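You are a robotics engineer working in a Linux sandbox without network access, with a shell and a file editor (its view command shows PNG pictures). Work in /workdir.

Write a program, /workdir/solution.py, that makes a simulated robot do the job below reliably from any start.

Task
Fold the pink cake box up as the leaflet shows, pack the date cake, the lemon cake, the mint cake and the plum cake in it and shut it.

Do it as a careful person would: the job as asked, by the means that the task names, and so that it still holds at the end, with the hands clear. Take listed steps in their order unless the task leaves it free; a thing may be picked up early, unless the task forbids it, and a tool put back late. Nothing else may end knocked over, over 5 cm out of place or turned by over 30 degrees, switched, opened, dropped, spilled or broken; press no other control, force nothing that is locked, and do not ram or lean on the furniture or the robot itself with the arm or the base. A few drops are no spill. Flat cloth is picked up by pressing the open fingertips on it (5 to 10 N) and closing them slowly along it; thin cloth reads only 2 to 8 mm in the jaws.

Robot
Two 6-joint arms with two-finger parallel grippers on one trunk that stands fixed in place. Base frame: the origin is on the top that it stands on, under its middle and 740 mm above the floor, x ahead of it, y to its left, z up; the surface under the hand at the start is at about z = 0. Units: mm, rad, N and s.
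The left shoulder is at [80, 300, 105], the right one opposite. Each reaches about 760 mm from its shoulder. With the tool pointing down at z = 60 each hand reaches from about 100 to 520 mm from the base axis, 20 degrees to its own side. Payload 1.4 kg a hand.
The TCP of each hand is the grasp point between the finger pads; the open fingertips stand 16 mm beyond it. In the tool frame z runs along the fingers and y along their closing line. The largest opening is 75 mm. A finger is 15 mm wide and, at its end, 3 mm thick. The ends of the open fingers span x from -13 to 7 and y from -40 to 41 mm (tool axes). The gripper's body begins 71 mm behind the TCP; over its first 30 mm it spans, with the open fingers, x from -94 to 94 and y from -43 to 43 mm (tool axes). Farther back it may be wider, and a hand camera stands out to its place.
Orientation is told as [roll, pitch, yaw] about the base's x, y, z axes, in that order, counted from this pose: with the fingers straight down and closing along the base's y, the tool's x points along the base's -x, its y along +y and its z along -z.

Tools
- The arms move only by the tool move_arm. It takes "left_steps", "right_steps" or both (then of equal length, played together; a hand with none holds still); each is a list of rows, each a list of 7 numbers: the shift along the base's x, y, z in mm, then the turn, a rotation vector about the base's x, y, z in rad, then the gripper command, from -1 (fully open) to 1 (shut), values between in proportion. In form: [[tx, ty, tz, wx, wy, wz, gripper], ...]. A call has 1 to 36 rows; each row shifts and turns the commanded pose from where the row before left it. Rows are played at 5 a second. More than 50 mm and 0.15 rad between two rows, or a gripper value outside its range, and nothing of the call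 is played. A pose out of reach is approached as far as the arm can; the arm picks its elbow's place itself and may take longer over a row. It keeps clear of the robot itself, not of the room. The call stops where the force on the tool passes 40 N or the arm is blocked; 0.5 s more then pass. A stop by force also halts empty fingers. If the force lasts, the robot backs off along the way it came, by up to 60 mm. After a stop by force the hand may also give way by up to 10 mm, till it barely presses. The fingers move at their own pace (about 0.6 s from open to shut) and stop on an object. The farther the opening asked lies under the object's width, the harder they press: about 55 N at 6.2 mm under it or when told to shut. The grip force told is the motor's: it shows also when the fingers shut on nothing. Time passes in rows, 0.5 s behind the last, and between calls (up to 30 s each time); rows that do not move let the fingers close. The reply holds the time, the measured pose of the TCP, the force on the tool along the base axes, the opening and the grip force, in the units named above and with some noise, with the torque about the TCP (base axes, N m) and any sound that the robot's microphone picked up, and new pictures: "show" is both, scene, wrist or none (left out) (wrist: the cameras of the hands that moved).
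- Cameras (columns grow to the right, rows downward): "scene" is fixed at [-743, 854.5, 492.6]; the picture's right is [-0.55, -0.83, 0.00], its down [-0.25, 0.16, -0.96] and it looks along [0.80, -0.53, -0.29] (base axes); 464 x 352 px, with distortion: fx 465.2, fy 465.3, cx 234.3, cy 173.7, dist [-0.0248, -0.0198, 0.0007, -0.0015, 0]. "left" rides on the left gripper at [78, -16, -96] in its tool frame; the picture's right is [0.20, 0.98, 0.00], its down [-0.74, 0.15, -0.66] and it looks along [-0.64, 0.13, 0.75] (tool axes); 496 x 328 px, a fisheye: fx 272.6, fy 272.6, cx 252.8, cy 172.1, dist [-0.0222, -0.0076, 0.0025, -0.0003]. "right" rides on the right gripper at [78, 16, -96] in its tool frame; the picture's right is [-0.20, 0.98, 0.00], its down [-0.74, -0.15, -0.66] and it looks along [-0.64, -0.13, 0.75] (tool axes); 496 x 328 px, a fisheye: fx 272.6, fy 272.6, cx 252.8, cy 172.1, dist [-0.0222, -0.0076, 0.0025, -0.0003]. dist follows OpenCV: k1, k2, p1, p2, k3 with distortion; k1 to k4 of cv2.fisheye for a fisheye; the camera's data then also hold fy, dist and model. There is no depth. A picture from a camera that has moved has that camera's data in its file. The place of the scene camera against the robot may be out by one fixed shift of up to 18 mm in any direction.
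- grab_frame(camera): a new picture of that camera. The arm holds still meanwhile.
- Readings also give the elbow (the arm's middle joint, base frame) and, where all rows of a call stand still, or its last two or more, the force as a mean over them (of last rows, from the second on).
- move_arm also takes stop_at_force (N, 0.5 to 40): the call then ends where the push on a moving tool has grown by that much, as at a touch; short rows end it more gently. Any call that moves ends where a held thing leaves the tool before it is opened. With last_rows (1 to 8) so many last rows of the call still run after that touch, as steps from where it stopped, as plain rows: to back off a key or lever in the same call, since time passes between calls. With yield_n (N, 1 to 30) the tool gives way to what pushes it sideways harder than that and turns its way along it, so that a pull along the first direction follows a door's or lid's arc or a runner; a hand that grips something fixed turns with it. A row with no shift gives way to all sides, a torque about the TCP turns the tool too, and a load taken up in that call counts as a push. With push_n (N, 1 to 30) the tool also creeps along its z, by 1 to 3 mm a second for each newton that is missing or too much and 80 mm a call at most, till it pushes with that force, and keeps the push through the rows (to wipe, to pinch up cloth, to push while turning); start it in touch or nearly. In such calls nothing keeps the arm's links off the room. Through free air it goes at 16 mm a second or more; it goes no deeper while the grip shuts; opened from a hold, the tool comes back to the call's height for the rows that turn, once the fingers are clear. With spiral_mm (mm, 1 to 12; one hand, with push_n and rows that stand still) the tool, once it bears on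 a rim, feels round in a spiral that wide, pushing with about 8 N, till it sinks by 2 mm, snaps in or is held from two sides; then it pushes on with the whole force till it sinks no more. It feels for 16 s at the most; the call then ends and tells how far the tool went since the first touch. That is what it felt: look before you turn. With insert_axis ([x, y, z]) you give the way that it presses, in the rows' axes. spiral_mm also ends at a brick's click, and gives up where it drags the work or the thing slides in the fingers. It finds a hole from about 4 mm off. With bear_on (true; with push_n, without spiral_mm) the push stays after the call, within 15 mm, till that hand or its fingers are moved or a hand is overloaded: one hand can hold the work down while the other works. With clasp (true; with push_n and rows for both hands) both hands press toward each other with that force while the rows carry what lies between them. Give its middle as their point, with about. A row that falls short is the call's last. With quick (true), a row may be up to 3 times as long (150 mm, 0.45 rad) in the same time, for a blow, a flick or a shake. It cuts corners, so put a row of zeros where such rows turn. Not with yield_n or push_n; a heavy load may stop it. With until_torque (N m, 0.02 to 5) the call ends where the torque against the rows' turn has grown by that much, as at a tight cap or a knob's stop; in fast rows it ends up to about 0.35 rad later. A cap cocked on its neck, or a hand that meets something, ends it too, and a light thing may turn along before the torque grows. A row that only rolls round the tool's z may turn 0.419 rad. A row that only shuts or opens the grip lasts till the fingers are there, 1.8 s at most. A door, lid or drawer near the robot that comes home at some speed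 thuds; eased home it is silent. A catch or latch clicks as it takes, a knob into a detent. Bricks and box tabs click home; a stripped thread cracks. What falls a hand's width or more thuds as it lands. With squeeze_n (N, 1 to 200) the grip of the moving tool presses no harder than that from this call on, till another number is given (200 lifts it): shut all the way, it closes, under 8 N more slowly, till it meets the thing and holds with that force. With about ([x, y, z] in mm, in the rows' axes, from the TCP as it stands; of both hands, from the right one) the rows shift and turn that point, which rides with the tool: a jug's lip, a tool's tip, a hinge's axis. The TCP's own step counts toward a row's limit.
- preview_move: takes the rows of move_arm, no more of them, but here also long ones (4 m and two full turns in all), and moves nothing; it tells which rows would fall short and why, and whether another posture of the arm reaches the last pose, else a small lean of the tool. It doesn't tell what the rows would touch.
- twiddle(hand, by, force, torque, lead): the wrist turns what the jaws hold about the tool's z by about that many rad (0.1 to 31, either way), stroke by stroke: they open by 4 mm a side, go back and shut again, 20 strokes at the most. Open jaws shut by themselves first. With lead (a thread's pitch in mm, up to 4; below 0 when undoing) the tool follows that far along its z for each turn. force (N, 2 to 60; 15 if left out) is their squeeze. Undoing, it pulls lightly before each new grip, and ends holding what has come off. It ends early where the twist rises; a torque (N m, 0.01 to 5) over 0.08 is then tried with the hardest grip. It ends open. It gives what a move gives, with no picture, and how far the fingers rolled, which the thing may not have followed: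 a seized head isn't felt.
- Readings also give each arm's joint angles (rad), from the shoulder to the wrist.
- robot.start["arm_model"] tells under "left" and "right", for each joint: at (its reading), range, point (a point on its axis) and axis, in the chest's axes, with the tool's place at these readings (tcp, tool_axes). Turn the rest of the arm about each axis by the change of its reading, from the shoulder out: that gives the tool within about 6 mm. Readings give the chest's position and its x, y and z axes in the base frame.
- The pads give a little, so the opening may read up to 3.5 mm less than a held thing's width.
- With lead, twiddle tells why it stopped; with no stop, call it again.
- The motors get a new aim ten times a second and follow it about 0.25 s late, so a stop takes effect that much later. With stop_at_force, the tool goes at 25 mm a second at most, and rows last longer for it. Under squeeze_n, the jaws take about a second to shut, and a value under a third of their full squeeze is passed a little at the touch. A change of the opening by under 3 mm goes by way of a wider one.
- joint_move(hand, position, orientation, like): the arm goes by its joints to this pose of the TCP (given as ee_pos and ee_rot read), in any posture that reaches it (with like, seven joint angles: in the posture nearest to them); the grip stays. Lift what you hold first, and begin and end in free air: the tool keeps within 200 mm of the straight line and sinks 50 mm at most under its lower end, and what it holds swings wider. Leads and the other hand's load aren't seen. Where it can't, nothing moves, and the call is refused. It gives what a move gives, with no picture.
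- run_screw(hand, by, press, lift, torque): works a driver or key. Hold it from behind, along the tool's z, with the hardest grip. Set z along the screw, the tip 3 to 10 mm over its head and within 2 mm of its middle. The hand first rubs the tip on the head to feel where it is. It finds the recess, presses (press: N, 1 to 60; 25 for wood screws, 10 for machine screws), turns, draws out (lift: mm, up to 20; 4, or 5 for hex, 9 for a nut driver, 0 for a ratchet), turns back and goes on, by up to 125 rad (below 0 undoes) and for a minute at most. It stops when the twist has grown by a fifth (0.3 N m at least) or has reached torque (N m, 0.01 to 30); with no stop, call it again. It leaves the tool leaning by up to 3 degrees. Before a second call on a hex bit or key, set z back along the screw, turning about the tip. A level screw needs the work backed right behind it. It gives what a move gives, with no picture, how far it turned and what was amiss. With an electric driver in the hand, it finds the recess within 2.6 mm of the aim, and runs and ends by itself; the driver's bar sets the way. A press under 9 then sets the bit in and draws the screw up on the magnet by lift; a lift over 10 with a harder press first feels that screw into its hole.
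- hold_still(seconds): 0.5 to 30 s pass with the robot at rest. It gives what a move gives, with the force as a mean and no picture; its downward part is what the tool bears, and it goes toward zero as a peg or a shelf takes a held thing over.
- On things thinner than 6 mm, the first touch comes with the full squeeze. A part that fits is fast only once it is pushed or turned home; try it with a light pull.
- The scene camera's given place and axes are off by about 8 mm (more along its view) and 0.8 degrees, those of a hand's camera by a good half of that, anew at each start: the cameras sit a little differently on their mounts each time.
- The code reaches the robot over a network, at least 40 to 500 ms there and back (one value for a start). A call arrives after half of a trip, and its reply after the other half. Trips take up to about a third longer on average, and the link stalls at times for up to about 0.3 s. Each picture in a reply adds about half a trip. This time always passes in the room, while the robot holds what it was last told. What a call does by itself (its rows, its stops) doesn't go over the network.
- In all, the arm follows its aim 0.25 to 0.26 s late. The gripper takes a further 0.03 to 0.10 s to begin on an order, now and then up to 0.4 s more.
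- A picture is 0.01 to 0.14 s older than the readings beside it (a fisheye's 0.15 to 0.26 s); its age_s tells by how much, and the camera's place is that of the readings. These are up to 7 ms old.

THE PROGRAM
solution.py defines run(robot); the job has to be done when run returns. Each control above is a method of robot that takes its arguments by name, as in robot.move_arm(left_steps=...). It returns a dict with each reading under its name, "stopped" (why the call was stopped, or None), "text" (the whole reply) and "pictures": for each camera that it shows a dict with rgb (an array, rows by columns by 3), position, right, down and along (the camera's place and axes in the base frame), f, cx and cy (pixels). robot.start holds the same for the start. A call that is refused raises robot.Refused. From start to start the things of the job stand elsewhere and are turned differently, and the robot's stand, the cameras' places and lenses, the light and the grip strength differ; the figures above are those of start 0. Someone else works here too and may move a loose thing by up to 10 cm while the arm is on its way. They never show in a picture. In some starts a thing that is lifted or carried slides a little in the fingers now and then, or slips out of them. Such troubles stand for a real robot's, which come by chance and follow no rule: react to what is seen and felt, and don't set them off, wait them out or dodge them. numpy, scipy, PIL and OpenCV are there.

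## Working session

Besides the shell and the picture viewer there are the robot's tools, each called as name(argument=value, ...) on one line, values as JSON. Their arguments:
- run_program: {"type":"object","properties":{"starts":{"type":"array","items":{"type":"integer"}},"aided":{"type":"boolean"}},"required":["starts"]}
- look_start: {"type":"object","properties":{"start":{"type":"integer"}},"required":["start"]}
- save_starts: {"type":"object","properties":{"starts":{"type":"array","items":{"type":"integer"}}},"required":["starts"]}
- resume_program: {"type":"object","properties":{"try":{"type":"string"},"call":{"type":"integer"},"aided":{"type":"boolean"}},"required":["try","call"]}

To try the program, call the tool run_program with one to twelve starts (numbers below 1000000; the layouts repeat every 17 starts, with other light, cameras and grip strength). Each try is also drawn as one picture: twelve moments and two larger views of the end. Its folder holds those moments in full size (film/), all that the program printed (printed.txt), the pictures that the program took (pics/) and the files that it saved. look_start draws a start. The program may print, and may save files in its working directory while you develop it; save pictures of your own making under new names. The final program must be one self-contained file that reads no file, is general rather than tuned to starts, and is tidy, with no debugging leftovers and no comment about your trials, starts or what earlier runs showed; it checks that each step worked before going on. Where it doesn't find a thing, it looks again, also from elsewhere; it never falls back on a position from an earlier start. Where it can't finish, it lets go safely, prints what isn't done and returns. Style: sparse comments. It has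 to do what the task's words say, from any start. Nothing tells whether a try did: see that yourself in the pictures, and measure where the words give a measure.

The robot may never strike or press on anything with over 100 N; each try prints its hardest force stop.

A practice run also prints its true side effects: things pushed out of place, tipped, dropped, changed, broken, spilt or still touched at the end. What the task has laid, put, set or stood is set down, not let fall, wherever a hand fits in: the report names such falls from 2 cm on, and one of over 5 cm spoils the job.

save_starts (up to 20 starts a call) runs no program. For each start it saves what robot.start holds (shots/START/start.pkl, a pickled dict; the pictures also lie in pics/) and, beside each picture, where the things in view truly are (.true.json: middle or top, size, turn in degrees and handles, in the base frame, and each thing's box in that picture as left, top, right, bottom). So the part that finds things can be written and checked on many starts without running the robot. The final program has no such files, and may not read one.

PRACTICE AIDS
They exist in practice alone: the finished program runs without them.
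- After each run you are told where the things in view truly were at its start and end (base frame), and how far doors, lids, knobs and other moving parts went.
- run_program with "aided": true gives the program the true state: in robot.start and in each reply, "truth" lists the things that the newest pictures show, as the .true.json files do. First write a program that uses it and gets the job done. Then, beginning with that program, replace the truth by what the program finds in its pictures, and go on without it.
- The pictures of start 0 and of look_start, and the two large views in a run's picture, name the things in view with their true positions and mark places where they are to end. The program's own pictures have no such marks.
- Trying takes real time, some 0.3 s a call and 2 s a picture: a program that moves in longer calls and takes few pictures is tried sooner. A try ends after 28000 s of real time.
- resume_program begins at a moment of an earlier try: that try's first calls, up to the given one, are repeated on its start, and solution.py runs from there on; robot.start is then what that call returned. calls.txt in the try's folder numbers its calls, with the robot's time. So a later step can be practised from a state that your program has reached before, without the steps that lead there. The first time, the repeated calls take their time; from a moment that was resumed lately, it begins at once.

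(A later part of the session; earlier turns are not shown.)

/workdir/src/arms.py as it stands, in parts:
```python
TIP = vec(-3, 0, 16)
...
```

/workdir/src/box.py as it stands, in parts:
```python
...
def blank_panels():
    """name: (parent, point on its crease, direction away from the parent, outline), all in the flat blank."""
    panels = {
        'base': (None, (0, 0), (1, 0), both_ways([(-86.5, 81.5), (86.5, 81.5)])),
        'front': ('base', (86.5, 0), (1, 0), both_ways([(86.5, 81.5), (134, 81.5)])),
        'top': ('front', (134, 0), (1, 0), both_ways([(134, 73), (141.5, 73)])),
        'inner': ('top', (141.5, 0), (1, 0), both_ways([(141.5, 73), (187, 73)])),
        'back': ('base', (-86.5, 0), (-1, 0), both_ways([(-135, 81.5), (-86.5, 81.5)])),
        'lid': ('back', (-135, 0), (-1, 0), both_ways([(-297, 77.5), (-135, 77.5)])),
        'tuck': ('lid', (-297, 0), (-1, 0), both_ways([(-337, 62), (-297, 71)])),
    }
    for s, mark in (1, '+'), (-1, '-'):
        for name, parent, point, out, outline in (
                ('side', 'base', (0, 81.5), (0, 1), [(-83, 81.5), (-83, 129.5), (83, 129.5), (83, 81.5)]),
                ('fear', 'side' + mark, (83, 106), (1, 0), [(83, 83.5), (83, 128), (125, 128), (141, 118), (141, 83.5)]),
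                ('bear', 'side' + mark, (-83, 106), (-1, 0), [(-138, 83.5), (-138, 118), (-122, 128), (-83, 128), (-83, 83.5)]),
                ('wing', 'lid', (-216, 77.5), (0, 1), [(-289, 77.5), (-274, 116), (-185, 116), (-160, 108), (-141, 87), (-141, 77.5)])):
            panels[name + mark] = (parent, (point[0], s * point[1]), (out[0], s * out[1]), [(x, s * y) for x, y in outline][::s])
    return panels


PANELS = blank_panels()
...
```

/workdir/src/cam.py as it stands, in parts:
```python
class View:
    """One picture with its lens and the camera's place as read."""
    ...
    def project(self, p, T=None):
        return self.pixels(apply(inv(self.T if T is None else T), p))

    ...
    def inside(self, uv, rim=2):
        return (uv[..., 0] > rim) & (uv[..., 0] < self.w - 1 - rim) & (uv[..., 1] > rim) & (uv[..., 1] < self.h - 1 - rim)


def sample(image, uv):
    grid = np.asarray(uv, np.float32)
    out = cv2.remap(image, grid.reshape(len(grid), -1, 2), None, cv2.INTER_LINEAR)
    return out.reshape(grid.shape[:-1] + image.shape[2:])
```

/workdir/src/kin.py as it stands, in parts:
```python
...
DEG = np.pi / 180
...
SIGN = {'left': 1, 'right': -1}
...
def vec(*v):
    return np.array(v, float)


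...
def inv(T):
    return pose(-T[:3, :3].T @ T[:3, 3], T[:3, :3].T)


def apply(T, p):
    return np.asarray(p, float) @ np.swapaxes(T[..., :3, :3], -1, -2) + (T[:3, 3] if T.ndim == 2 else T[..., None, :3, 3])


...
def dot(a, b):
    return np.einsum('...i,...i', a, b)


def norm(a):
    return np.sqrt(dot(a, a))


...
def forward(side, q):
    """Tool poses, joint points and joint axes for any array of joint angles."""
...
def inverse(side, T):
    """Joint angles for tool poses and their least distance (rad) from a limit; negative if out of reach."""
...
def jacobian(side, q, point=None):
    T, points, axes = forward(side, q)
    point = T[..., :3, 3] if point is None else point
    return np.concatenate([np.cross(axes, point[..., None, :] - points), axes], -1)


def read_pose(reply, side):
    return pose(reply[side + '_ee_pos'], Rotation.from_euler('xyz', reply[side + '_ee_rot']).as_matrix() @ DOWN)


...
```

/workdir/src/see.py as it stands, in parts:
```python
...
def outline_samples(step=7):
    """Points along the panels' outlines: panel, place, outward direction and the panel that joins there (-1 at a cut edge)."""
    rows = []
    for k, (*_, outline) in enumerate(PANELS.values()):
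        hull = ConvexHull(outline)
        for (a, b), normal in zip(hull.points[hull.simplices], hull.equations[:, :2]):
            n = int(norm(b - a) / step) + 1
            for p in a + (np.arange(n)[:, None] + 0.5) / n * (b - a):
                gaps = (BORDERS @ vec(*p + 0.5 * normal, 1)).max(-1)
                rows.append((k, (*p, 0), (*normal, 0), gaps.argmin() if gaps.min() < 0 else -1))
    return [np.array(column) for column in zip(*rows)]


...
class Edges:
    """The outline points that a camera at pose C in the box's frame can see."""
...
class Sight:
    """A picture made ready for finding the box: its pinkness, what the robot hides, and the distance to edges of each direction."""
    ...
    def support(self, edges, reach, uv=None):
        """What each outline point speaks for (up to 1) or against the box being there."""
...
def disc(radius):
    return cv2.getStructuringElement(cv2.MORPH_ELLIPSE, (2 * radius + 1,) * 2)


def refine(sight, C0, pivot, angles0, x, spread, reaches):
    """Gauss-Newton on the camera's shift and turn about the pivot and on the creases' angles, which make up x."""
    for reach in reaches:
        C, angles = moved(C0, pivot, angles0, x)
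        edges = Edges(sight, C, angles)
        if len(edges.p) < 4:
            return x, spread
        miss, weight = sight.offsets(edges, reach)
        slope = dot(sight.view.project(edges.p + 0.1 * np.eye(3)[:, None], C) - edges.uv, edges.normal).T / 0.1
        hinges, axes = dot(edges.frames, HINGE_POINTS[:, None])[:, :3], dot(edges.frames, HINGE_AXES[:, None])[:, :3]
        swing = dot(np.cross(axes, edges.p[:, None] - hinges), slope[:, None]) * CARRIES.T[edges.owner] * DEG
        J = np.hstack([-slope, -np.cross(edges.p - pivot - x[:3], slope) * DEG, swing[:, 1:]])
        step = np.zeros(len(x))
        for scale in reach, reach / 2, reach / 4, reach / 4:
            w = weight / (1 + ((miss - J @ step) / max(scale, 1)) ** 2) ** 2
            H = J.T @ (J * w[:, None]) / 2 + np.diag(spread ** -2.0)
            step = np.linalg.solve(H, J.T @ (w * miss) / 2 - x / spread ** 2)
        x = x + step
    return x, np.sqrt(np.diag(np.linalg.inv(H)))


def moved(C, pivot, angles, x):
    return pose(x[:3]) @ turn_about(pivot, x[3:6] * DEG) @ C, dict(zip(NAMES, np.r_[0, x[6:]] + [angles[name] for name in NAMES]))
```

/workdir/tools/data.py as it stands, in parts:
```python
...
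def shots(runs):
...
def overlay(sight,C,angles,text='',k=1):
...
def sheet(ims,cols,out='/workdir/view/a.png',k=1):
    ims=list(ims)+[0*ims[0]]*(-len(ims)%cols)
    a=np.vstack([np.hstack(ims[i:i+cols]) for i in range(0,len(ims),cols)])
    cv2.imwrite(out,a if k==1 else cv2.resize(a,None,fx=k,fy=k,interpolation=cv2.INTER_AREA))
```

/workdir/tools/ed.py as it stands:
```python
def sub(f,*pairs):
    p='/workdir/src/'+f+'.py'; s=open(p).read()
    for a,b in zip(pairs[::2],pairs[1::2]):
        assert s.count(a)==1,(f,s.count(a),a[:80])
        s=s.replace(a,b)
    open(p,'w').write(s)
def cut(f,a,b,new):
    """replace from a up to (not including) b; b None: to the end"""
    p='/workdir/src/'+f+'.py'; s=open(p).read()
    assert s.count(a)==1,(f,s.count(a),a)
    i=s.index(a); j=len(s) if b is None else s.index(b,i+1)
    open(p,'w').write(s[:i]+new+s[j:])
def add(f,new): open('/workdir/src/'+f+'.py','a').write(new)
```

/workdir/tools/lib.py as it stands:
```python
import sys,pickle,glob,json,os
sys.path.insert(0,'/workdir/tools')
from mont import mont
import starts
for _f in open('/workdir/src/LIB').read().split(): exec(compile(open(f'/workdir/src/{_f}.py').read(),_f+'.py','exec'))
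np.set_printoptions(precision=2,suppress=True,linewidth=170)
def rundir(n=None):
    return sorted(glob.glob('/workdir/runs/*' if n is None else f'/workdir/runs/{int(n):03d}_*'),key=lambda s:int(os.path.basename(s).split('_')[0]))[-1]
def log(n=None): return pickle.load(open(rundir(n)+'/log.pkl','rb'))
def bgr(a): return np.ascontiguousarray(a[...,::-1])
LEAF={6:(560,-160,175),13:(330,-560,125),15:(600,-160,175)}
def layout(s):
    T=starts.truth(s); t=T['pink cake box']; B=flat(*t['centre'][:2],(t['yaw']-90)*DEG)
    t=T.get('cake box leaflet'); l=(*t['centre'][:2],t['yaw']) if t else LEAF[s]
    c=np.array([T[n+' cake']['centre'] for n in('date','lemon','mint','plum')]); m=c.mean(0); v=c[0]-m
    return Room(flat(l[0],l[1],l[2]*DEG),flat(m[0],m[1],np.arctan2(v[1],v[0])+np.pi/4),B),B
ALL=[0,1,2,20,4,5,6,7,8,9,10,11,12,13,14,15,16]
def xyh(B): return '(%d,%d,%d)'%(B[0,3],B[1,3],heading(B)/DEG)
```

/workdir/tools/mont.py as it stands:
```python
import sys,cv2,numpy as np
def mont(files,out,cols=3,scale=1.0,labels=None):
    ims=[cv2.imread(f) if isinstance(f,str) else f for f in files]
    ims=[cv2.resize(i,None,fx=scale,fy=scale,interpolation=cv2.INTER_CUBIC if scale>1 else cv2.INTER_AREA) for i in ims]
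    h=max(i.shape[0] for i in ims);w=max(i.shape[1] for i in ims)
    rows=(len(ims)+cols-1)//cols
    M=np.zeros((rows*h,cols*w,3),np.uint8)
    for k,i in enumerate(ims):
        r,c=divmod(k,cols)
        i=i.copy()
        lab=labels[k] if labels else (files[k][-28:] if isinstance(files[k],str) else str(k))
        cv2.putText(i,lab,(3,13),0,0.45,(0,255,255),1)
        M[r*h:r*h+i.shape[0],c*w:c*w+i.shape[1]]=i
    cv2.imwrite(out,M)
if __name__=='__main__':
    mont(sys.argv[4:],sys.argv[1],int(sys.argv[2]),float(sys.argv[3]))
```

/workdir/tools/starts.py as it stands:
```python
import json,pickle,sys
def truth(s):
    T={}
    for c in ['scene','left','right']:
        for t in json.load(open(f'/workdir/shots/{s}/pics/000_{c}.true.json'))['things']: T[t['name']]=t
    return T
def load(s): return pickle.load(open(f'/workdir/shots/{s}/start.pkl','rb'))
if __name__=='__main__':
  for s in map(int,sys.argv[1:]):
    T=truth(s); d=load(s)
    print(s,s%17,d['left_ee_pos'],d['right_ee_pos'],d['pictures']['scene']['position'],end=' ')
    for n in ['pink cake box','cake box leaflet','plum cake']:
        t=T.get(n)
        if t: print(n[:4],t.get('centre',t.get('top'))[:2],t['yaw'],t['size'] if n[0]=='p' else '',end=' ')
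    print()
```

run_program(starts=[1,5,9], aided=true)

```text
start 1: the program ran to its end; ended at 107 s after 91 calls; force stops 0; side effects: none; picture: runs/066_start1/film.png
truly, at the start (base frame, mm): pink cake box middle [316.0, 192.0, 2.0], turned 103.0 degrees; date cake middle [674.0, 112.0, 20.0], turned 104.0 degrees; pink cake box inside top [314.0, 192.0, 3.0], turned 103.0 degrees; lemon cake middle [659.0, 201.0, 20.0], turned 100.0 degrees; mint cake middle [570.0, 185.0, 20.0], turned 104.0 degrees; plum cake middle [585.0, 97.0, 20.0], turned 92.0 degrees; pink cake box right front ear middle [402.0, 320.0, 2.0], turned to -0.0 degrees (shut 90.0, open 0.0); pink cake box front wall middle [424.0, 217.0, 2.0], turned to -0.0 degrees (shut 90.0, open 0.0); pink cake box wall top middle [451.0, 223.0, 2.0], turned to -0.0 degrees (shut 90.0, open 0.0); pink cake box inner wall middle [477.0, 230.0, 2.0], turned to 0.0 degrees (shut 90.0, open 0.0); pink cake box right side middle [292.0, 295.0, 2.0], turned to 0.0 degrees (shut 90.0, open 0.0); pink cake box left front ear middle [449.0, 115.0, 2.0], turned to -0.0 degrees (shut 90.0, open 0.0); pink cake box right back ear middle [185.0, 270.0, 2.0], turned to 0.0 degrees (shut 90.0, open 0.0); pink cake box left side middle [340.0, 89.0, 2.0], turned to 0.0 degrees (shut 90.0, open 0.0); cake box leaflet middle [601.0, -169.0, 133.0], turned 166.0 degrees; pink cake box back wall middle [208.0, 167.0, 2.0], turned to -0.0 degrees (shut 90.0, open 0.0)
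truly, at the end (base frame, mm): pink cake box middle [316.0, 192.0, 2.0], turned 103.0 degrees; date cake middle [674.0, 112.0, 20.0], turned 104.0 degrees; pink cake box inside top [314.0, 192.0, 3.0], turned 103.0 degrees; lemon cake middle [659.0, 201.0, 20.0], turned 100.0 degrees; mint cake middle [570.0, 185.0, 20.0], turned 104.0 degrees; plum cake middle [585.0, 97.0, 20.0], turned 92.0 degrees; pink cake box back wall middle [208.0, 167.0, 2.0], turned to -0.0 degrees (shut 90.0, open 0.0); pink cake box lid middle [105.0, 143.0, 2.0], turned to 0.0 degrees (shut 90.0, open 0.0); pink cake box left back ear middle [232.0, 65.0, 2.0], turned to 0.0 degrees (shut 90.0, open 0.0); pink cake box left lid wing middle [124.0, 50.0, 2.0], turned to 0.0 degrees (shut 90.0, open 0.0); pink cake box right back ear middle [185.0, 270.0, 2.0], turned to 0.0 degrees (shut 90.0, open 0.0); pink cake box right lid wing middle [81.0, 236.0, 2.0], turned to 0.0 degrees (shut 90.0, open 0.0); pink cake box left side middle [340.0, 89.0, 2.0], turned to 0.0 degrees (shut 90.0, open 0.0); pink cake box lid flap middle [7.0, 121.0, 2.0], turned to 0.0 degrees (shut 90.0, open 0.0); pink cake box right side middle [292.0, 295.0, 2.0], turned to 0.0 degrees (shut 90.0, open 0.0); pink cake box front wall middle [424.0, 217.0, 2.0], turned to -0.0 degrees (shut 90.0, open 0.0)
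truly, parts that move: pink cake box right front ear turns from 90 (shut) to 0 (open) degrees: -0 at the start, -0 to -0 on the way, -0 at the end; pink cake box front wall turns from 90 (shut) to 0 (open) degrees: -0 at the start, -0 to -0 on the way, -0 at the end; pink cake box wall top turns from 90 (shut) to 0 (open) degrees: -0 at the start, -0 to -0 on the way, -0 at the end; pink cake box inner wall turns from 90 (shut) to 0 (open) degrees: 0 at the start, 0 to 0 on the way, 0 at the end; pink cake box right side turns from 90 (shut) to 0 (open) degrees: 0 at the start, 0 to 0 on the way, 0 at the end; pink cake box left front ear turns from 90 (shut) to 0 (open) degrees: -0 at the start, -0 to -0 on the way, -0 at the end; pink cake box right back ear turns from 90 (shut) to 0 (open) degrees: 0 at the start, 0 to 0 on the way, 0 at the end; pink cake box left side turns from 90 (shut) to 0 (open) degrees: 0 at the start, 0 to 0 on the way, 0 at the end

start 5: the program ran to its end; ended at 87 s after 91 calls; force stops 0; side effects: none; picture: runs/066_start5/film.png
truly, at the start (base frame, mm): pink cake box middle [365.0, 193.0, 2.0], turned 60.0 degrees; date cake middle [601.0, 187.0, 20.0], turned -45.0 degrees; pink cake box inside top [363.0, 194.0, 3.0], turned 60.0 degrees; lemon cake middle [660.0, 119.0, 20.0], turned -49.0 degrees; mint cake middle [728.0, 178.0, 20.0], turned -45.0 degrees; plum cake middle [669.0, 246.0, 20.0], turned -57.0 degrees; pink cake box right side middle [418.0, 285.0, 2.0], turned to 0.0 degrees (shut 90.0, open 0.0); pink cake box right back ear middle [322.0, 340.0, 2.0], turned to 0.0 degrees (shut 90.0, open 0.0); pink cake box back wall middle [269.0, 249.0, 2.0], turned to -0.0 degrees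 (shut 90.0, open 0.0); pink cake box right front ear middle [515.0, 228.0, 2.0], turned to -0.0 degrees (shut 90.0, open 0.0); pink cake box front wall middle [461.0, 138.0, 2.0], turned to -0.0 degrees (shut 90.0, open 0.0); cake box leaflet middle [539.0, -149.0, 133.0], turned 177.0 degrees; pink cake box right lid wing middle [223.0, 386.0, 2.0], turned to 0.0 degrees (shut 90.0, open 0.0); pink cake box wall top middle [484.0, 124.0, 2.0], turned to -0.0 degrees (shut 90.0, open 0.0); pink cake box left side middle [312.0, 102.0, 2.0], turned to -0.0 degrees (shut 90.0, open 0.0); pink cake box lid middle [178.0, 301.0, 2.0], turned to 0.0 degrees (shut 90.0, open 0.0)
truly, at the end (base frame, mm): pink cake box middle [365.0, 193.0, 2.0], turned 60.0 degrees; date cake middle [601.0, 187.0, 20.0], turned -45.0 degrees; pink cake box inside top [363.0, 194.0, 3.0], turned 60.0 degrees; lemon cake middle [660.0, 119.0, 20.0], turned -49.0 degrees; mint cake middle [728.0, 178.0, 20.0], turned -45.0 degrees; plum cake middle [669.0, 246.0, 20.0], turned -57.0 degrees; pink cake box left back ear middle [217.0, 157.0, 2.0], turned to 0.0 degrees (shut 90.0, open 0.0); pink cake box left lid wing middle [127.0, 220.0, 2.0], turned to 0.0 degrees (shut 90.0, open 0.0); pink cake box left side middle [312.0, 102.0, 2.0], turned to -0.0 degrees (shut 90.0, open 0.0); pink cake box back wall middle [269.0, 249.0, 2.0], turned to -0.0 degrees (shut 90.0, open 0.0); pink cake box lid middle [178.0, 301.0, 2.0], turned to 0.0 degrees (shut 90.0, open 0.0); pink cake box lid flap middle [90.0, 352.0, 2.0], turned to 0.0 degrees (shut 90.0, open 0.0); pink cake box right lid wing middle [223.0, 386.0, 2.0], turned to 0.0 degrees (shut 90.0, open 0.0); pink cake box left front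 ear middle [409.0, 46.0, 2.0], turned to -0.0 degrees (shut 90.0, open 0.0); pink cake box right back ear middle [322.0, 340.0, 2.0], turned to 0.0 degrees (shut 90.0, open 0.0); pink cake box front wall middle [461.0, 138.0, 2.0], turned to -0.0 degrees (shut 90.0, open 0.0)
truly, parts that move: pink cake box right side turns from 90 (shut) to 0 (open) degrees: 0 at the start, 0 to 0 on the way, 0 at the end; pink cake box right back ear turns from 90 (shut) to 0 (open) degrees: 0 at the start, 0 to 0 on the way, 0 at the end; pink cake box back wall turns from 90 (shut) to 0 (open) degrees: -0 at the start, -0 to -0 on the way, -0 at the end; pink cake box right front ear turns from 90 (shut) to 0 (open) degrees: -0 at the start, -0 to -0 on the way, -0 at the end; pink cake box front wall turns from 90 (shut) to 0 (open) degrees: -0 at the start, -0 to -0 on the way, -0 at the end; pink cake box right lid wing turns from 90 (shut) to 0 (open) degrees: 0 at the start, 0 to 0 on the way, 0 at the end; pink cake box wall top turns from 90 (shut) to 0 (open) degrees: -0 at the start, -0 to -0 on the way, -0 at the end; pink cake box left side turns from 90 (shut) to 0 (open) degrees: -0 at the start, -0 to -0 on the way, -0 at the end

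start 9: the program ran to its end; ended at 118 s after 91 calls; force stops 0; side effects: none; picture: runs/066_start9/film.png
truly, at the start (base frame, mm): pink cake box middle [318.0, 141.0, 2.0], turned 95.0 degrees; date cake middle [647.0, 58.0, 20.0], turned 87.0 degrees; pink cake box inside top [316.0, 141.0, 3.0], turned 95.0 degrees; lemon cake middle [659.0, 147.0, 20.0], turned 83.0 degrees; mint cake middle [569.0, 159.0, 20.0], turned 87.0 degrees; plum cake middle [558.0, 69.0, 20.0], turned 75.0 degrees; pink cake box right front ear middle [421.0, 255.0, 2.0], turned to -0.0 degrees (shut 90.0, open 0.0); pink cake box right side middle [309.0, 246.0, 2.0], turned to 0.0 degrees (shut 90.0, open 0.0); pink cake box front wall middle [428.0, 150.0, 2.0], turned to -0.0 degrees (shut 90.0, open 0.0); pink cake box wall top middle [456.0, 152.0, 2.0], turned to -0.0 degrees (shut 90.0, open 0.0); cake box leaflet middle [535.0, -162.0, 133.0], turned 174.0 degrees; pink cake box inner wall middle [483.0, 154.0, 2.0], turned to 0.0 degrees (shut 90.0, open 0.0); pink cake box right back ear middle [200.0, 237.0, 2.0], turned to 0.0 degrees (shut 90.0, open 0.0); pink cake box back wall middle [208.0, 132.0, 2.0], turned to -0.0 degrees (shut 90.0, open 0.0); pink cake box left front ear middle [439.0, 45.0, 2.0], turned to -0.0 degrees (shut 90.0, open 0.0); pink cake box left side middle [327.0, 36.0, 2.0], turned to 0.0 degrees (shut 90.0, open 0.0)
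truly, at the end (base frame, mm): pink cake box middle [318.0, 141.0, 2.0], turned 95.0 degrees; date cake middle [647.0, 58.0, 20.0], turned 87.0 degrees; pink cake box inside top [316.0, 141.0, 3.0], turned 95.0 degrees; lemon cake middle [659.0, 147.0, 20.0], turned 83.0 degrees; mint cake middle [569.0, 159.0, 20.0], turned 87.0 degrees; plum cake middle [558.0, 69.0, 20.0], turned 75.0 degrees; pink cake box left back ear middle [217.0, 27.0, 2.0], turned to 0.0 degrees (shut 90.0, open 0.0); pink cake box left side middle [327.0, 36.0, 2.0], turned to 0.0 degrees (shut 90.0, open 0.0); pink cake box left lid wing middle [107.0, 28.0, 2.0], turned to 0.0 degrees (shut 90.0, open 0.0); pink cake box back wall middle [208.0, 132.0, 2.0], turned to -0.0 degrees (shut 90.0, open 0.0); pink cake box lid middle [102.0, 123.0, 2.0], turned to 0.0 degrees (shut 90.0, open 0.0); pink cake box left front ear middle [439.0, 45.0, 2.0], turned to -0.0 degrees (shut 90.0, open 0.0); pink cake box right back ear middle [200.0, 237.0, 2.0], turned to 0.0 degrees (shut 90.0, open 0.0); pink cake box lid flap middle [2.0, 115.0, 2.0], turned to 0.0 degrees (shut 90.0, open 0.0); pink cake box right lid wing middle [91.0, 218.0, 2.0], turned to 0.0 degrees (shut 90.0, open 0.0); pink cake box front wall middle [428.0, 150.0, 2.0], turned to -0.0 degrees (shut 90.0, open 0.0)
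truly, parts that move: pink cake box right front ear turns from 90 (shut) to 0 (open) degrees: -0 at the start, -0 to -0 on the way, -0 at the end; pink cake box right side turns from 90 (shut) to 0 (open) degrees: 0 at the start, 0 to 0 on the way, 0 at the end; pink cake box front wall turns from 90 (shut) to 0 (open) degrees: -0 at the start, -0 to -0 on the way, -0 at the end; pink cake box wall top turns from 90 (shut) to 0 (open) degrees: -0 at the start, -0 to -0 on the way, -0 at the end; pink cake box inner wall turns from 90 (shut) to 0 (open) degrees: 0 at the start, 0 to 0 on the way, 0 at the end; pink cake box right back ear turns from 90 (shut) to 0 (open) degrees: 0 at the start, 0 to 0 on the way, 0 at the end; pink cake box back wall turns from 90 (shut) to 0 (open) degrees: -0 at the start, -0 to -0 on the way, -0 at the end; pink cake box left front ear turns from 90 (shut) to 0 (open) degrees: -0 at the start, -0 to -0 on the way, -0 at the end
```

```bash
cd /workdir; for r in 066 067 068; do grep -v '^ *$' runs/${r}_*/printed.txt | cut -c1-200 | tail -8; done
```

```text
runs/066_start1/printed.txt:left 22
runs/066_start1/printed.txt:right 22
runs/066_start5/printed.txt:   #0 truth box (365,193,-30)
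runs/066_start5/printed.txt:left 22
runs/066_start5/printed.txt:right 22
runs/066_start9/printed.txt:   #0 truth box (318,141,5)
runs/066_start9/printed.txt:left 22
runs/066_start9/printed.txt:right 22grep: runs/067_*/printed.txt: No such file or directory
grep: runs/068_*/printed.txt: No such file or directory
```

```bash
cd /workdir && python3 - <<'E'
s=open('tools/lib.py').read()
s=s.replace("def rundir(n=None):\n","def rundir(n=None):\n    if isinstance(n,tuple): return '/workdir/runs/%03d_start%d'%n\n")
open('tools/lib.py','w').write(s)
E
cat > /tmp/a.py <<'E'
exec(open('/workdir/tools/lib.py').read()); exec(open('/workdir/tools/data.py').read())
S=shots([(66,1),(66,5),(66,9)])
k=2.8; xs=np.arange(-345,200,1/k); ys=np.arange(-135,135,1/k); G=np.stack([*np.meshgrid(xs,ys),np.full((len(ys),len(xs)),3.0)],-1)
acc=np.zeros(G.shape[:2]); col=np.zeros(G.shape); W=acc+1e-12
for s in S:
    sight=Sight(s['pic'])
    C=inv(s['B'])@sight.view.T; tip=apply(inv(s['B'])@read_pose(s['r'],s['side']),TIP)
    x,sd=refine(sight,C,tip,s['angles'],np.zeros(20),np.r_[8,8,8,4,4,4,[0.01]*14],(30,20,12,8,5,3,3))
    C,a=moved(C,tip,s['angles'],x); e=Edges(sight,C,a); g=sight.support(e,1.5)[e.sure]
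    if (g>0).sum()<3*(g<0).sum(): print('bad',s['run'],s['n'],x[:6]); continue
    uv=sight.view.project(G,C); d=G-C[:3,3]; w=sample(cv2.erode(sight.free,disc(6)),uv)*sight.view.inside(uv,5)*(200/norm(d))**6*(uv[...,1]<200)
    acc+=w*sample(sight.pink,uv); col+=w[...,None]*sample(sight.view.rgb.astype(np.float32),uv); W+=w
P=acc/W; pickle.dump((P,col/W[...,None],W,xs,ys),open('/tmp/rect.pkl','wb'))
im=np.clip(bgr(col/W[...,None])*1.3,0,255).astype(np.uint8); im2=cv2.cvtColor(np.clip((P+.3)*280,0,255).astype(np.uint8),cv2.COLOR_GRAY2BGR)
for *_,o in PANELS.values(): cv2.polylines(im2,[np.round((np.array(o)-(xs[0],ys[0]))*k*8).astype(np.int32)],True,(0,0,255),1,cv2.LINE_AA,3)
cv2.imwrite('/workdir/view/a.png',np.vstack([im,im2]))
E
python3 /tmp/a.py
```

```text
bad (66, 1) 9 [-2.74  5.32  0.28  1.58  0.06  0.05]
bad (66, 1) 43 [-7.69  2.91 -1.84  0.89  0.33  0.02]
bad (66, 1) 45 [-7.2   4.   -1.69  0.99  0.14  0.23]
bad (66, 1) 55 [ 4.86 -3.76  1.53 -2.88 -0.35 -2.1 ]
bad (66, 1) 87 [ 0.65 -8.26 -1.7  -3.55  1.31 -2.16]
bad (66, 5) 3 [-3.12  4.72 -5.16 -1.55 -2.99  0.15]
bad (66, 5) 5 [-0.76  7.7  -6.78 -1.69 -2.78  2.05]
bad (66, 5) 7 [  2.76   0.96 -12.21  -0.5   -3.29   1.51]
bad (66, 5) 9 [-1.4  -2.36 -5.86 -1.09 -2.73  1.07]
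bad (66, 5) 17 [ 3.98  0.32 -9.06 -0.34 -2.53  2.15]
bad (66, 5) 39 [-0.75 -1.16 -0.93  0.3  -1.62  0.78]
bad (66, 5) 49 [13.4  -1.7  -7.09 -2.68  0.76 -0.41]
bad (66, 5) 51 [13.22 -2.75 -8.61 -4.16  0.72 -2.54]
bad (66, 5) 53 [ 13.39  -7.19 -12.67  -2.92  -0.29   1.8 ]
bad (66, 5) 57 [ -2.62 -11.01 -14.    -3.73   1.36  -0.69]
bad (66, 5) 63 [ 2.28 -4.19 -8.12 -4.22  0.22  1.41]
bad (66, 5) 65 [ 16.5   -3.68 -18.01  -3.74  -0.19  -0.96]
bad (66, 5) 73 [ 12.59  -6.73 -14.3   -5.32  -0.46   1.29]
bad (66, 5) 75 [ 12.47  -3.08 -14.61  -4.46  -1.77   1.35]
bad (66, 5) 79 [  0.66 -10.26  -8.64  -3.91   0.31  -0.85]
bad (66, 5) 81 [18.31 -6.08 -6.14 -5.72 -3.57  0.31]
bad (66, 5) 83 [10.4  -2.85 -6.45 -3.25  0.07 -0.23]
bad (66, 5) 87 [  5.78 -10.48  -3.08  -4.37  -1.34  -1.11]
bad (66, 5) 89 [  1.37  34.64   8.9  -11.76  -2.67  -1.43]
bad (66, 5) 91 [22.04 -5.63 -5.27 -2.9  -1.01  0.03]
bad (66, 9) 37 [-7.55 -7.19  4.97 -3.23 -2.69  0.83]
bad (66, 9) 71 [ 2.17 -4.24 -4.63 -2.58  1.14 -1.31]
```

View /workdir/view/a.png

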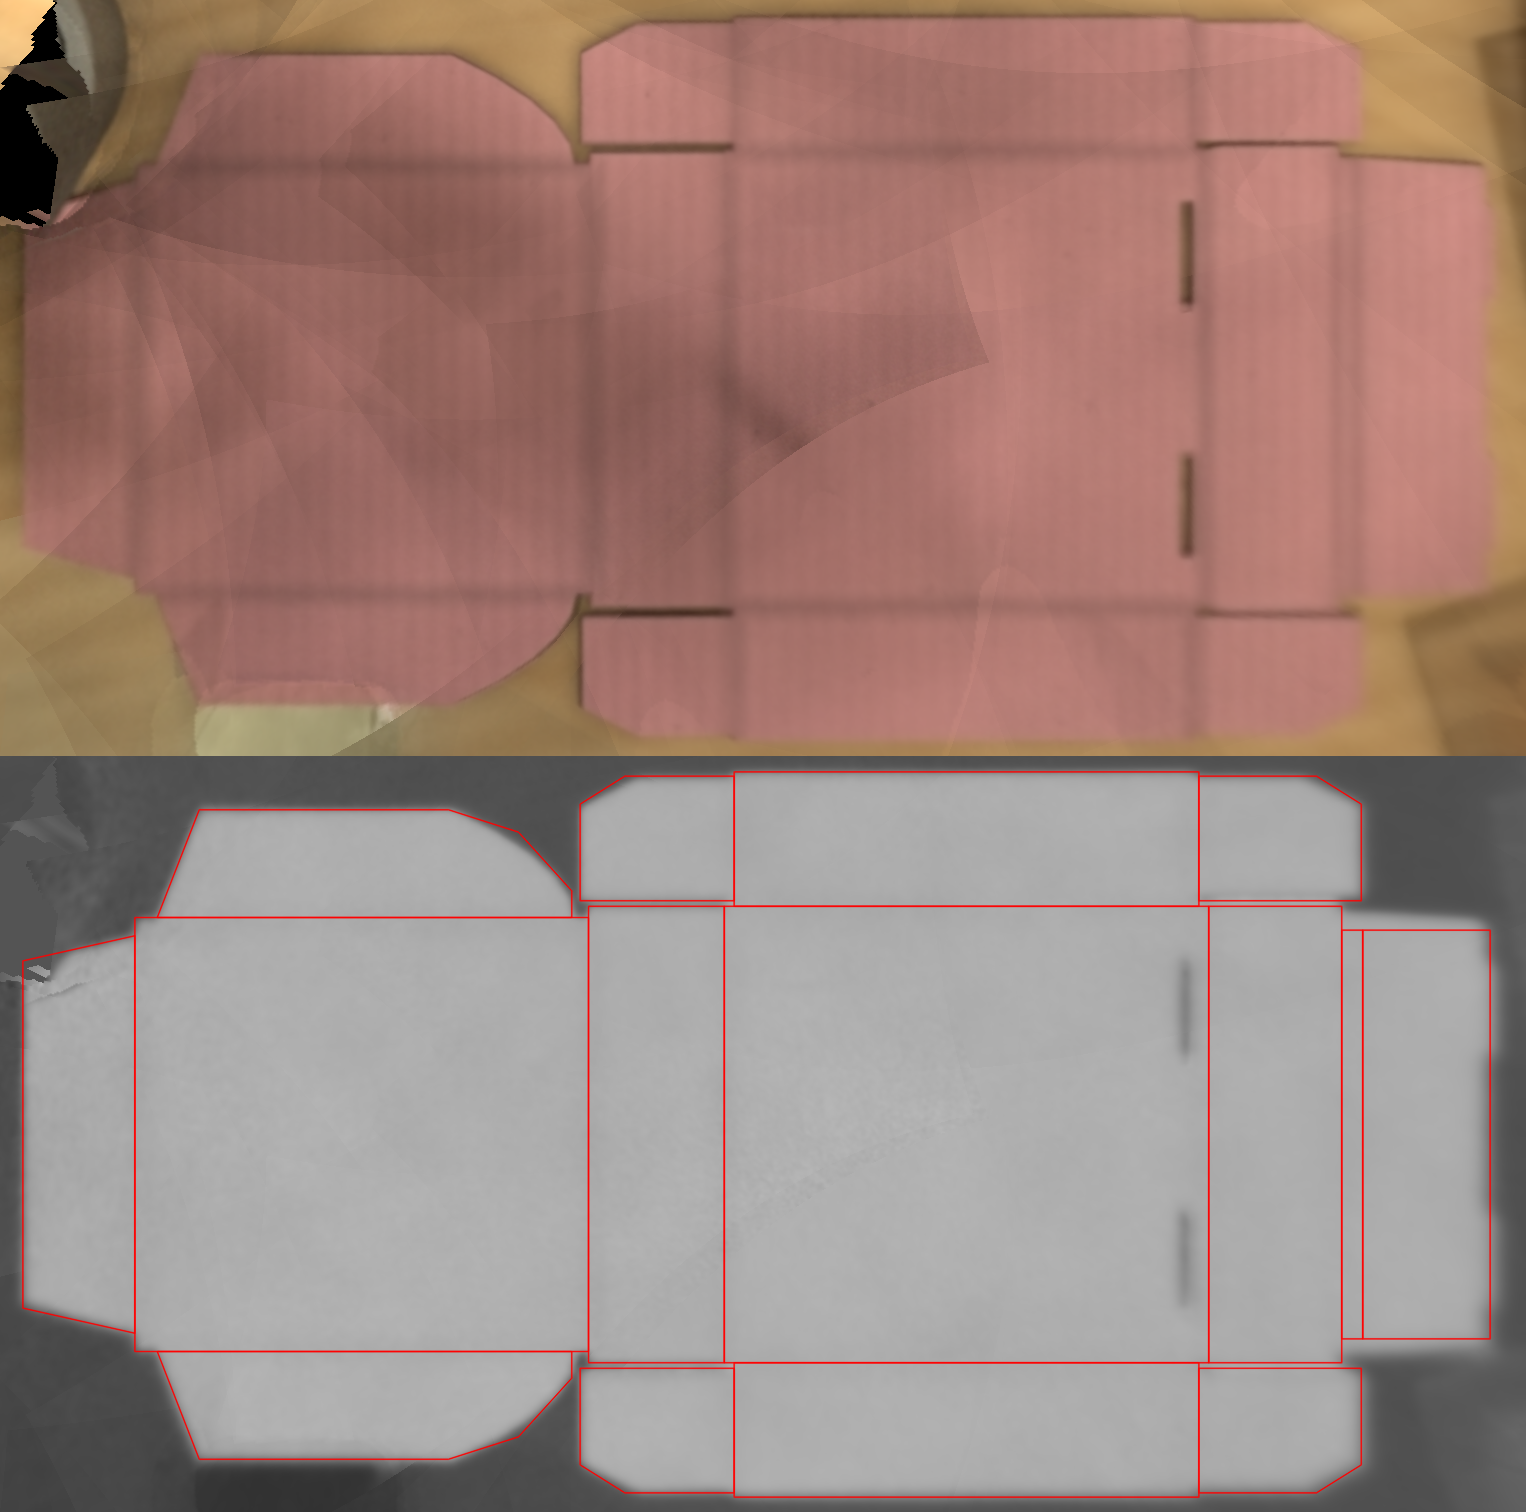

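```bash
cd /workdir && python3 - <<'E'
exec(open('tools/ed.py').read())
sub('box',"[(86.5, 81.5), (134, 81.5)]","[(86.5, 82.8), (134, 82.8)]","[(134, 73), (141.5, 73)]","[(134, 79.5), (141.5, 79.5)]","[(141.5, 73), (187, 73)]","[(141.5, 79.5), (185.5, 77)]",
"(-337, 62)","(-337, 60)","(-185, 116), (-160, 108), (-141, 87), (-141, 77.5)","(-184, 116), (-165, 107), (-150, 96), (-142, 85), (-140.5, 77.5)")
sub('see',"rows.append((k, (*p, 0),","tab = 4 * (p[0] > 185 and 29 < abs(p[1]) < 61)\n                rows.append((k, (p[0] + tab, p[1], 0),",
"return x, np.sqrt(np.diag(np.linalg.inv(H)))","return x, H","return x, spread","return x, np.diag(spread ** -2.0)")
E
cat > /tmp/a.py <<'E'
exec(open('/workdir/tools/lib.py').read()); exec(open('/workdir/tools/data.py').read())
S=shots([(66,1),(66,5),(66,9)]); ims=[]
sp=np.r_[10,10,10,4,4,4,[0.01]*14]
for s in S:
    sight=Sight(s['pic'])
    C=inv(s['B'])@sight.view.T; tip=apply(inv(s['B'])@read_pose(s['r'],s['side']),TIP)
    x,H=refine(sight,C,tip,s['angles'],np.zeros(20),sp,(40,30,20,12,8,5,3,3))
    C,a=moved(C,tip,s['angles'],x); e=Edges(sight,C,a); g=sight.support(e,1.5)[e.sure]
    s.update(x=x,H=(H-np.diag(sp**-2.))[:6,:6],C=C,tip=tip,good=(g>0).sum()>3*(g<0).sum())
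    if not s['good']: print('bad',s['run'],s['n'],x[:6]); ims.append(overlay(sight,C,a,f"{s['run']} {s['n']}"))
sheet(ims[::max(len(ims)//6,1)][:6],3)
pickle.dump(S,open('/tmp/S.pkl','wb'))
E
python3 /tmp/a.py
```

```text
bad (66, 1) 47 [0. 0. 0. 0. 0. 0.]
bad (66, 5) 47 [0. 0. 0. 0. 0. 0.]
bad (66, 5) 51 [ 9.53 -2.55 -8.71 -4.19  0.53 -2.82]
bad (66, 5) 53 [ 11.57  -6.75 -13.01  -2.89  -0.43   1.57]
bad (66, 5) 57 [ -3.58 -10.87 -13.19  -3.88   1.22  -0.81]
bad (66, 5) 63 [ 3.39 -3.65 -9.98 -3.92  0.32  1.54]
bad (66, 5) 89 [  5.4  -10.75 -10.77  -5.23  -2.08  -1.43]
bad (66, 5) 91 [20.15 -5.95 -2.34 -3.4  -1.03 -0.22]
bad (66, 9) 47 [0. 0. 0. 0. 0. 0.]
```

View /workdir/view/a.png

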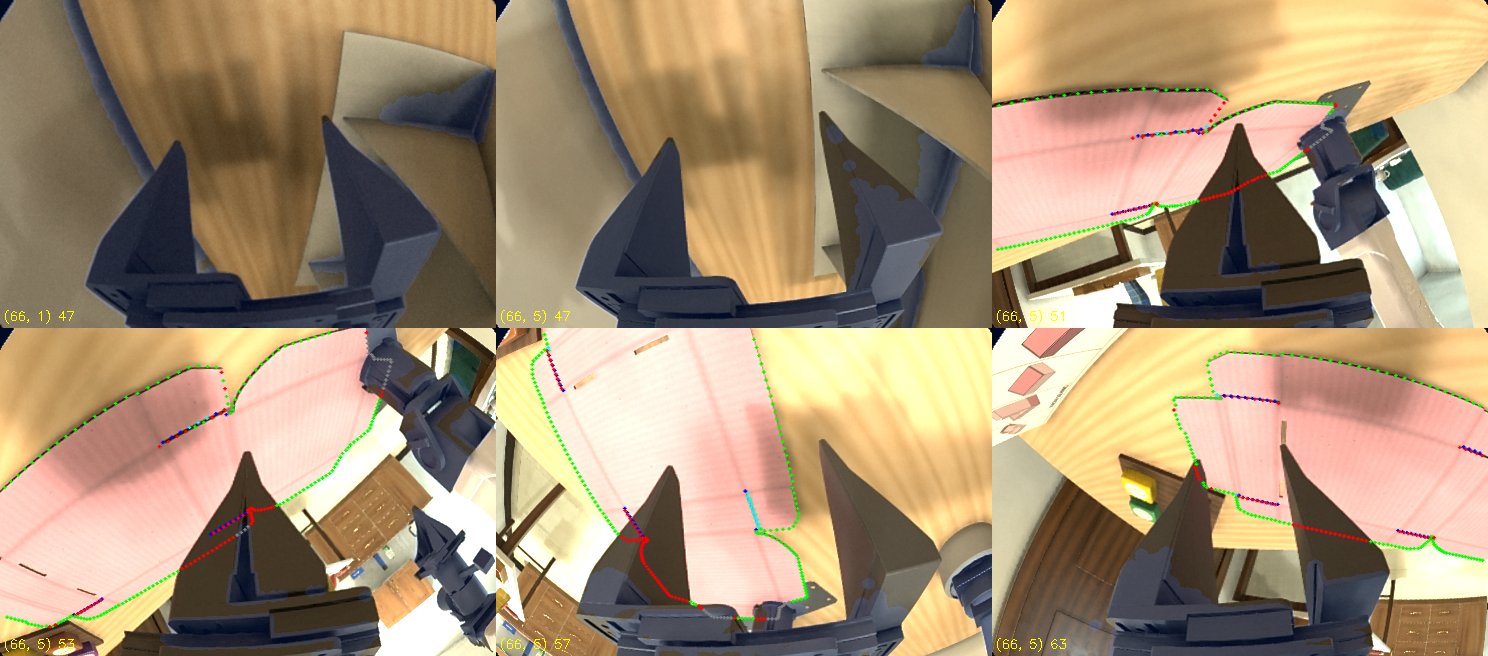

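```bash
cd /workdir && cat > /tmp/b.py <<'E'
exec(open('/workdir/tools/lib.py').read()); exec(open('/workdir/tools/data.py').read())
S=[s for s in pickle.load(open('/tmp/S.pkl','rb')) if s['n']!=47]
MASS=vec(0,1.3,1.2,0.45,0.4,0.6)
def gravity(side,q):
    T,P,A=forward(side,q)
    c=[P[0],(P[1]+P[2])/2,(P[2]+P[3])/2,P[4],P[4]+30*T[:3,2],apply(T,vec(-35,0,-85))]
    return np.array([sum(MASS[k]*9.8*np.cross(A[j],c[k]-P[j])@-Z for k in range(j,6)) for j in range(6)])/1000
for start in 1,5,9:
  for side in SIGN:
    D=[s for s in S if s['start']==start and s['side']==side]
    rows={k:[] for k in ('joint','mount','base','grav','dir')}; y=[]; W=[]; prev=None
    for s in D:
        T=read_pose(s['r'],side); q=inverse(side,T)[0]; tip=apply(T,TIP); R=s['B'][:3,:3].T; R6=np.kron(np.diag([1,1/DEG]),R)
        J=R6@jacobian(side,q,tip).T*DEG
        rows['joint'].append(J); rows['grav'].append(J*gravity(side,q)); rows['dir'].append(J*(np.tanh((q-prev)/0.03) if prev is not None else 0)); prev=q
        cam=View(s['pic']).T[:3,3]; A=T[:3,:3].T
        rows['mount'].append(R6@np.vstack([np.c_[A,0*A],np.c_[np.cross(A,tip-cam),A]*DEG]).T); A=np.eye(3)
        rows['base'].append(R6@np.vstack([np.c_[A,0*A],np.c_[np.cross(A,tip-s['B'][:3,3]),A]*DEG]).T)
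        y.append(s['x'][:6]); W.append(np.linalg.cholesky(np.linalg.inv(np.linalg.inv(s['H']+1e-3*np.eye(6))+np.diag([.3,.3,.3,.1,.1,.1])**2)).T)
    pri=dict(joint=[3]*6,mount=[3,3,3,.5,.5,.5],base=[.5,.5,.3,.05,.05,.3],grav=[.2,.2,.2,2,2,2],dir=[1]*6)
    print(start,side,'raw rms',np.sqrt(np.mean(np.square(y),0)))
    for model in (['joint','mount','base'],['joint','mount','base','grav'],['joint','mount','base','grav','dir']):
        A=np.concatenate([np.array(rows[k]) for k in model],-1); p=np.concatenate([pri[k] for k in model])
        AW=(np.array(W)@A).reshape(-1,len(p)); yW=dot(np.array(W),np.array(y)[:,None]).ravel()
        c=np.linalg.solve(AW.T@AW+np.diag(p**-2.),AW.T@yW); res=np.array(y)-A@c
        print('   ',model[-1],'chi',np.sqrt(np.mean((AW@c-yW)**2)).round(2),'rms',np.sqrt(np.mean(res**2,0)))
    for i,k in enumerate(model):
        if k!='base': print('        ',k,c[6*i:6*i+6])
E
python3 /tmp/b.py
```

```text
1 left raw rms [5.62 6.02 2.46 1.   1.4  0.31]
    base chi 1.49 rms [2.19 1.31 0.95 0.27 0.38 0.31]
    grav chi 1.25 rms [1.86 1.22 0.95 0.26 0.35 0.31]
    dir chi 1.08 rms [1.78 1.13 0.89 0.27 0.32 0.28]
         joint [ 0.62 -1.04  0.3  -0.24  0.93 -0.09]
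         mount [ 1.04  4.95 -0.94 -0.77 -0.31 -0.33]
         grav [ 0.    0.07  0.13  0.68  0.67 -0.95]
         dir [-0.17 -0.04 -0.05 -0.04 -0.02 -0.09]
1 right raw rms [2.89 8.13 2.59 2.73 1.06 2.39]
    base chi 1.98 rms [1.44 1.86 1.26 0.55 0.35 0.24]
    grav chi 1.83 rms [1.61 1.75 1.18 0.52 0.3  0.25]
    dir chi 1.44 rms [1.34 1.35 1.09 0.52 0.29 0.31]
         joint [-0.28  0.59 -0.96  1.29  1.87  2.47]
         mount [-3.27  2.94 -5.04  0.36  0.12 -0.09]
         grav [0.   0.01 0.16 0.64 0.72 2.09]
         dir [-0.21 -0.11 -0.05 -0.01 -0.05 -0.03]
5 left raw rms [2.38 3.41 6.34 0.97 2.72 1.05]
    base chi 2.45 rms [4.96 2.11 1.36 0.54 0.61 0.63]
    grav chi 2.19 rms [4.41 1.74 1.53 0.38 0.6  0.61]
    dir chi 1.49 rms [3.91 1.36 1.52 0.39 0.49 0.42]
         joint [ 0.27 -1.28  3.17 -2.33 -0.25  1.26]
         mount [-1.14  2.2   7.39  0.02 -0.03 -0.18]
         grav [ 0.    0.12 -0.49  0.79  0.6   0.24]
         dir [-0.28 -0.02 -0.05 -0.11 -0.18 -0.43]
5 right raw rms [10.68  7.23 10.81  4.3   1.07  1.16]
    base chi 4.81 rms [6.1  2.02 3.44 0.76 0.68 1.25]
    grav chi 4.73 rms [6.52 1.97 3.25 0.67 0.65 1.28]
    dir chi 2.97 rms [5.8  1.73 3.3  0.46 0.52 0.63]
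         joint [-1.49  2.84 -3.76  2.59 -0.91 -0.17]
         mount [-5.58  1.16 -2.53 -0.29 -0.52 -0.15]
         grav [ 0.   -0.09  0.56  0.45  0.59  3.6 ]
         dir [-0.59 -0.24 -0.22 -0.01 -0.24 -1.15]
9 left raw rms [10.35  8.25  3.06  3.    1.53  1.58]
    base chi 1.73 rms [1.71 1.79 2.24 0.53 0.38 0.36]
    grav chi 1.43 rms [1.5  1.97 2.15 0.61 0.34 0.34]
    dir chi 1.32 rms [1.54 1.85 2.12 0.59 0.34 0.3 ]
         joint [-0.07 -2.21  1.49 -3.84 -1.85  0.94]
         mount [ 3.09  0.19 -7.   -0.05 -0.04 -0.18]
         grav [ 0.    0.13  0.13  0.71  0.31 -2.2 ]
         dir [-0.13  0.    0.02 -0.06 -0.06 -0.05]
9 right raw rms [4.23 6.03 3.24 1.47 0.6  1.64]
    base chi 1.59 rms [1.9  1.41 0.98 0.4  0.23 0.21]
    grav chi 1.42 rms [2.07 1.34 0.97 0.35 0.19 0.21]
    dir chi 1.08 rms [1.77 1.19 0.87 0.34 0.17 0.19]
         joint [-0.08  0.33 -0.61  0.93  1.63  2.21]
         mount [ 0.04 -0.06  0.86 -0.26 -0.    0.1 ]
         grav [ 0.   -0.    0.09  0.31  0.77 -0.4 ]
         dir [-0.22 -0.07 -0.09 -0.01 -0.11 -0.  ]
```

```bash
cd /workdir && cat > /tmp/c.py <<'E'
exec(open('/workdir/tools/lib.py').read()); exec(open('/workdir/tools/data.py').read())
S=[s for s in pickle.load(open('/tmp/S.pkl','rb')) if s['n']!=47]
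ims=[]
for start,side in (9,'right'),(1,'left'):
  for o in 75,0:
    D=[s for s in S if s['start']==start and s['side']==side and abs(s['r'][side+'_opening']-o)<2]
    a=np.mean([s['pic']['rgb'] for s in D],0); a=np.clip(255*(a/200)**.6,0,255).astype(np.uint8)
    v=View(D[0]['pic']); T=read_pose(D[0]['r'],side); print(inv(T)@v.T,[s['r'][side+'_opening'] for s in D])
    k=3; im=cv2.resize(bgr(a),None,fx=k,fy=k,interpolation=cv2.INTER_CUBIC)
    for f in 1,-1:
        for x in -13,-3,7:
            for z in 16,0:
                cv2.circle(im,tuple(int(u) for u in (v.project(apply(T,vec(x,f*o/2,z)))+.5)*k),2,(0,0,255) if z else (0,255,0),-1)
    ims.append(im[100*k:,45*k:450*k] if o else im[100*k:,195*k:305*k])
cv2.imwrite('/workdir/view/a.png',np.vstack([np.hstack(ims[:2]),np.hstack(ims[2:])]))
E
python3 /tmp/c.py
```

```text
[[ -0.2   -0.74  -0.64  79.63]
 [  0.98  -0.15  -0.13  16.17]
 [  0.    -0.65   0.76 -95.99]
 [  0.     0.     0.     1.  ]] [74.9, 74.9, 74.9, 74.9, 74.9, 74.9]
[[ -0.2   -0.74  -0.64  79.1 ]
 [  0.98  -0.16  -0.13  16.29]
 [ -0.    -0.65   0.76 -96.7 ]
 [  0.     0.     0.     1.  ]] [0.0, 0.0, 0.0, 0.0, 0.0, 0.0, 0.0, 0.0, 0.0, 0.0, 0.0]
[[  0.2   -0.74  -0.64  78.04]
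 [  0.98   0.15   0.13 -16.42]
 [  0.    -0.66   0.75 -97.1 ]
 [  0.     0.     0.     1.  ]] [75.0, 75.0, 75.0, 75.0, 75.0, 75.0]
[[  0.2   -0.74  -0.64  77.74]
 [  0.98   0.15   0.13 -15.49]
 [ -0.    -0.66   0.75 -96.27]
 [  0.     0.     0.     1.  ]] [0.0, 0.0, 0.0, 0.0, 0.0, 0.0, 0.0, 0.0, 0.0, 0.0, 0.0]
```

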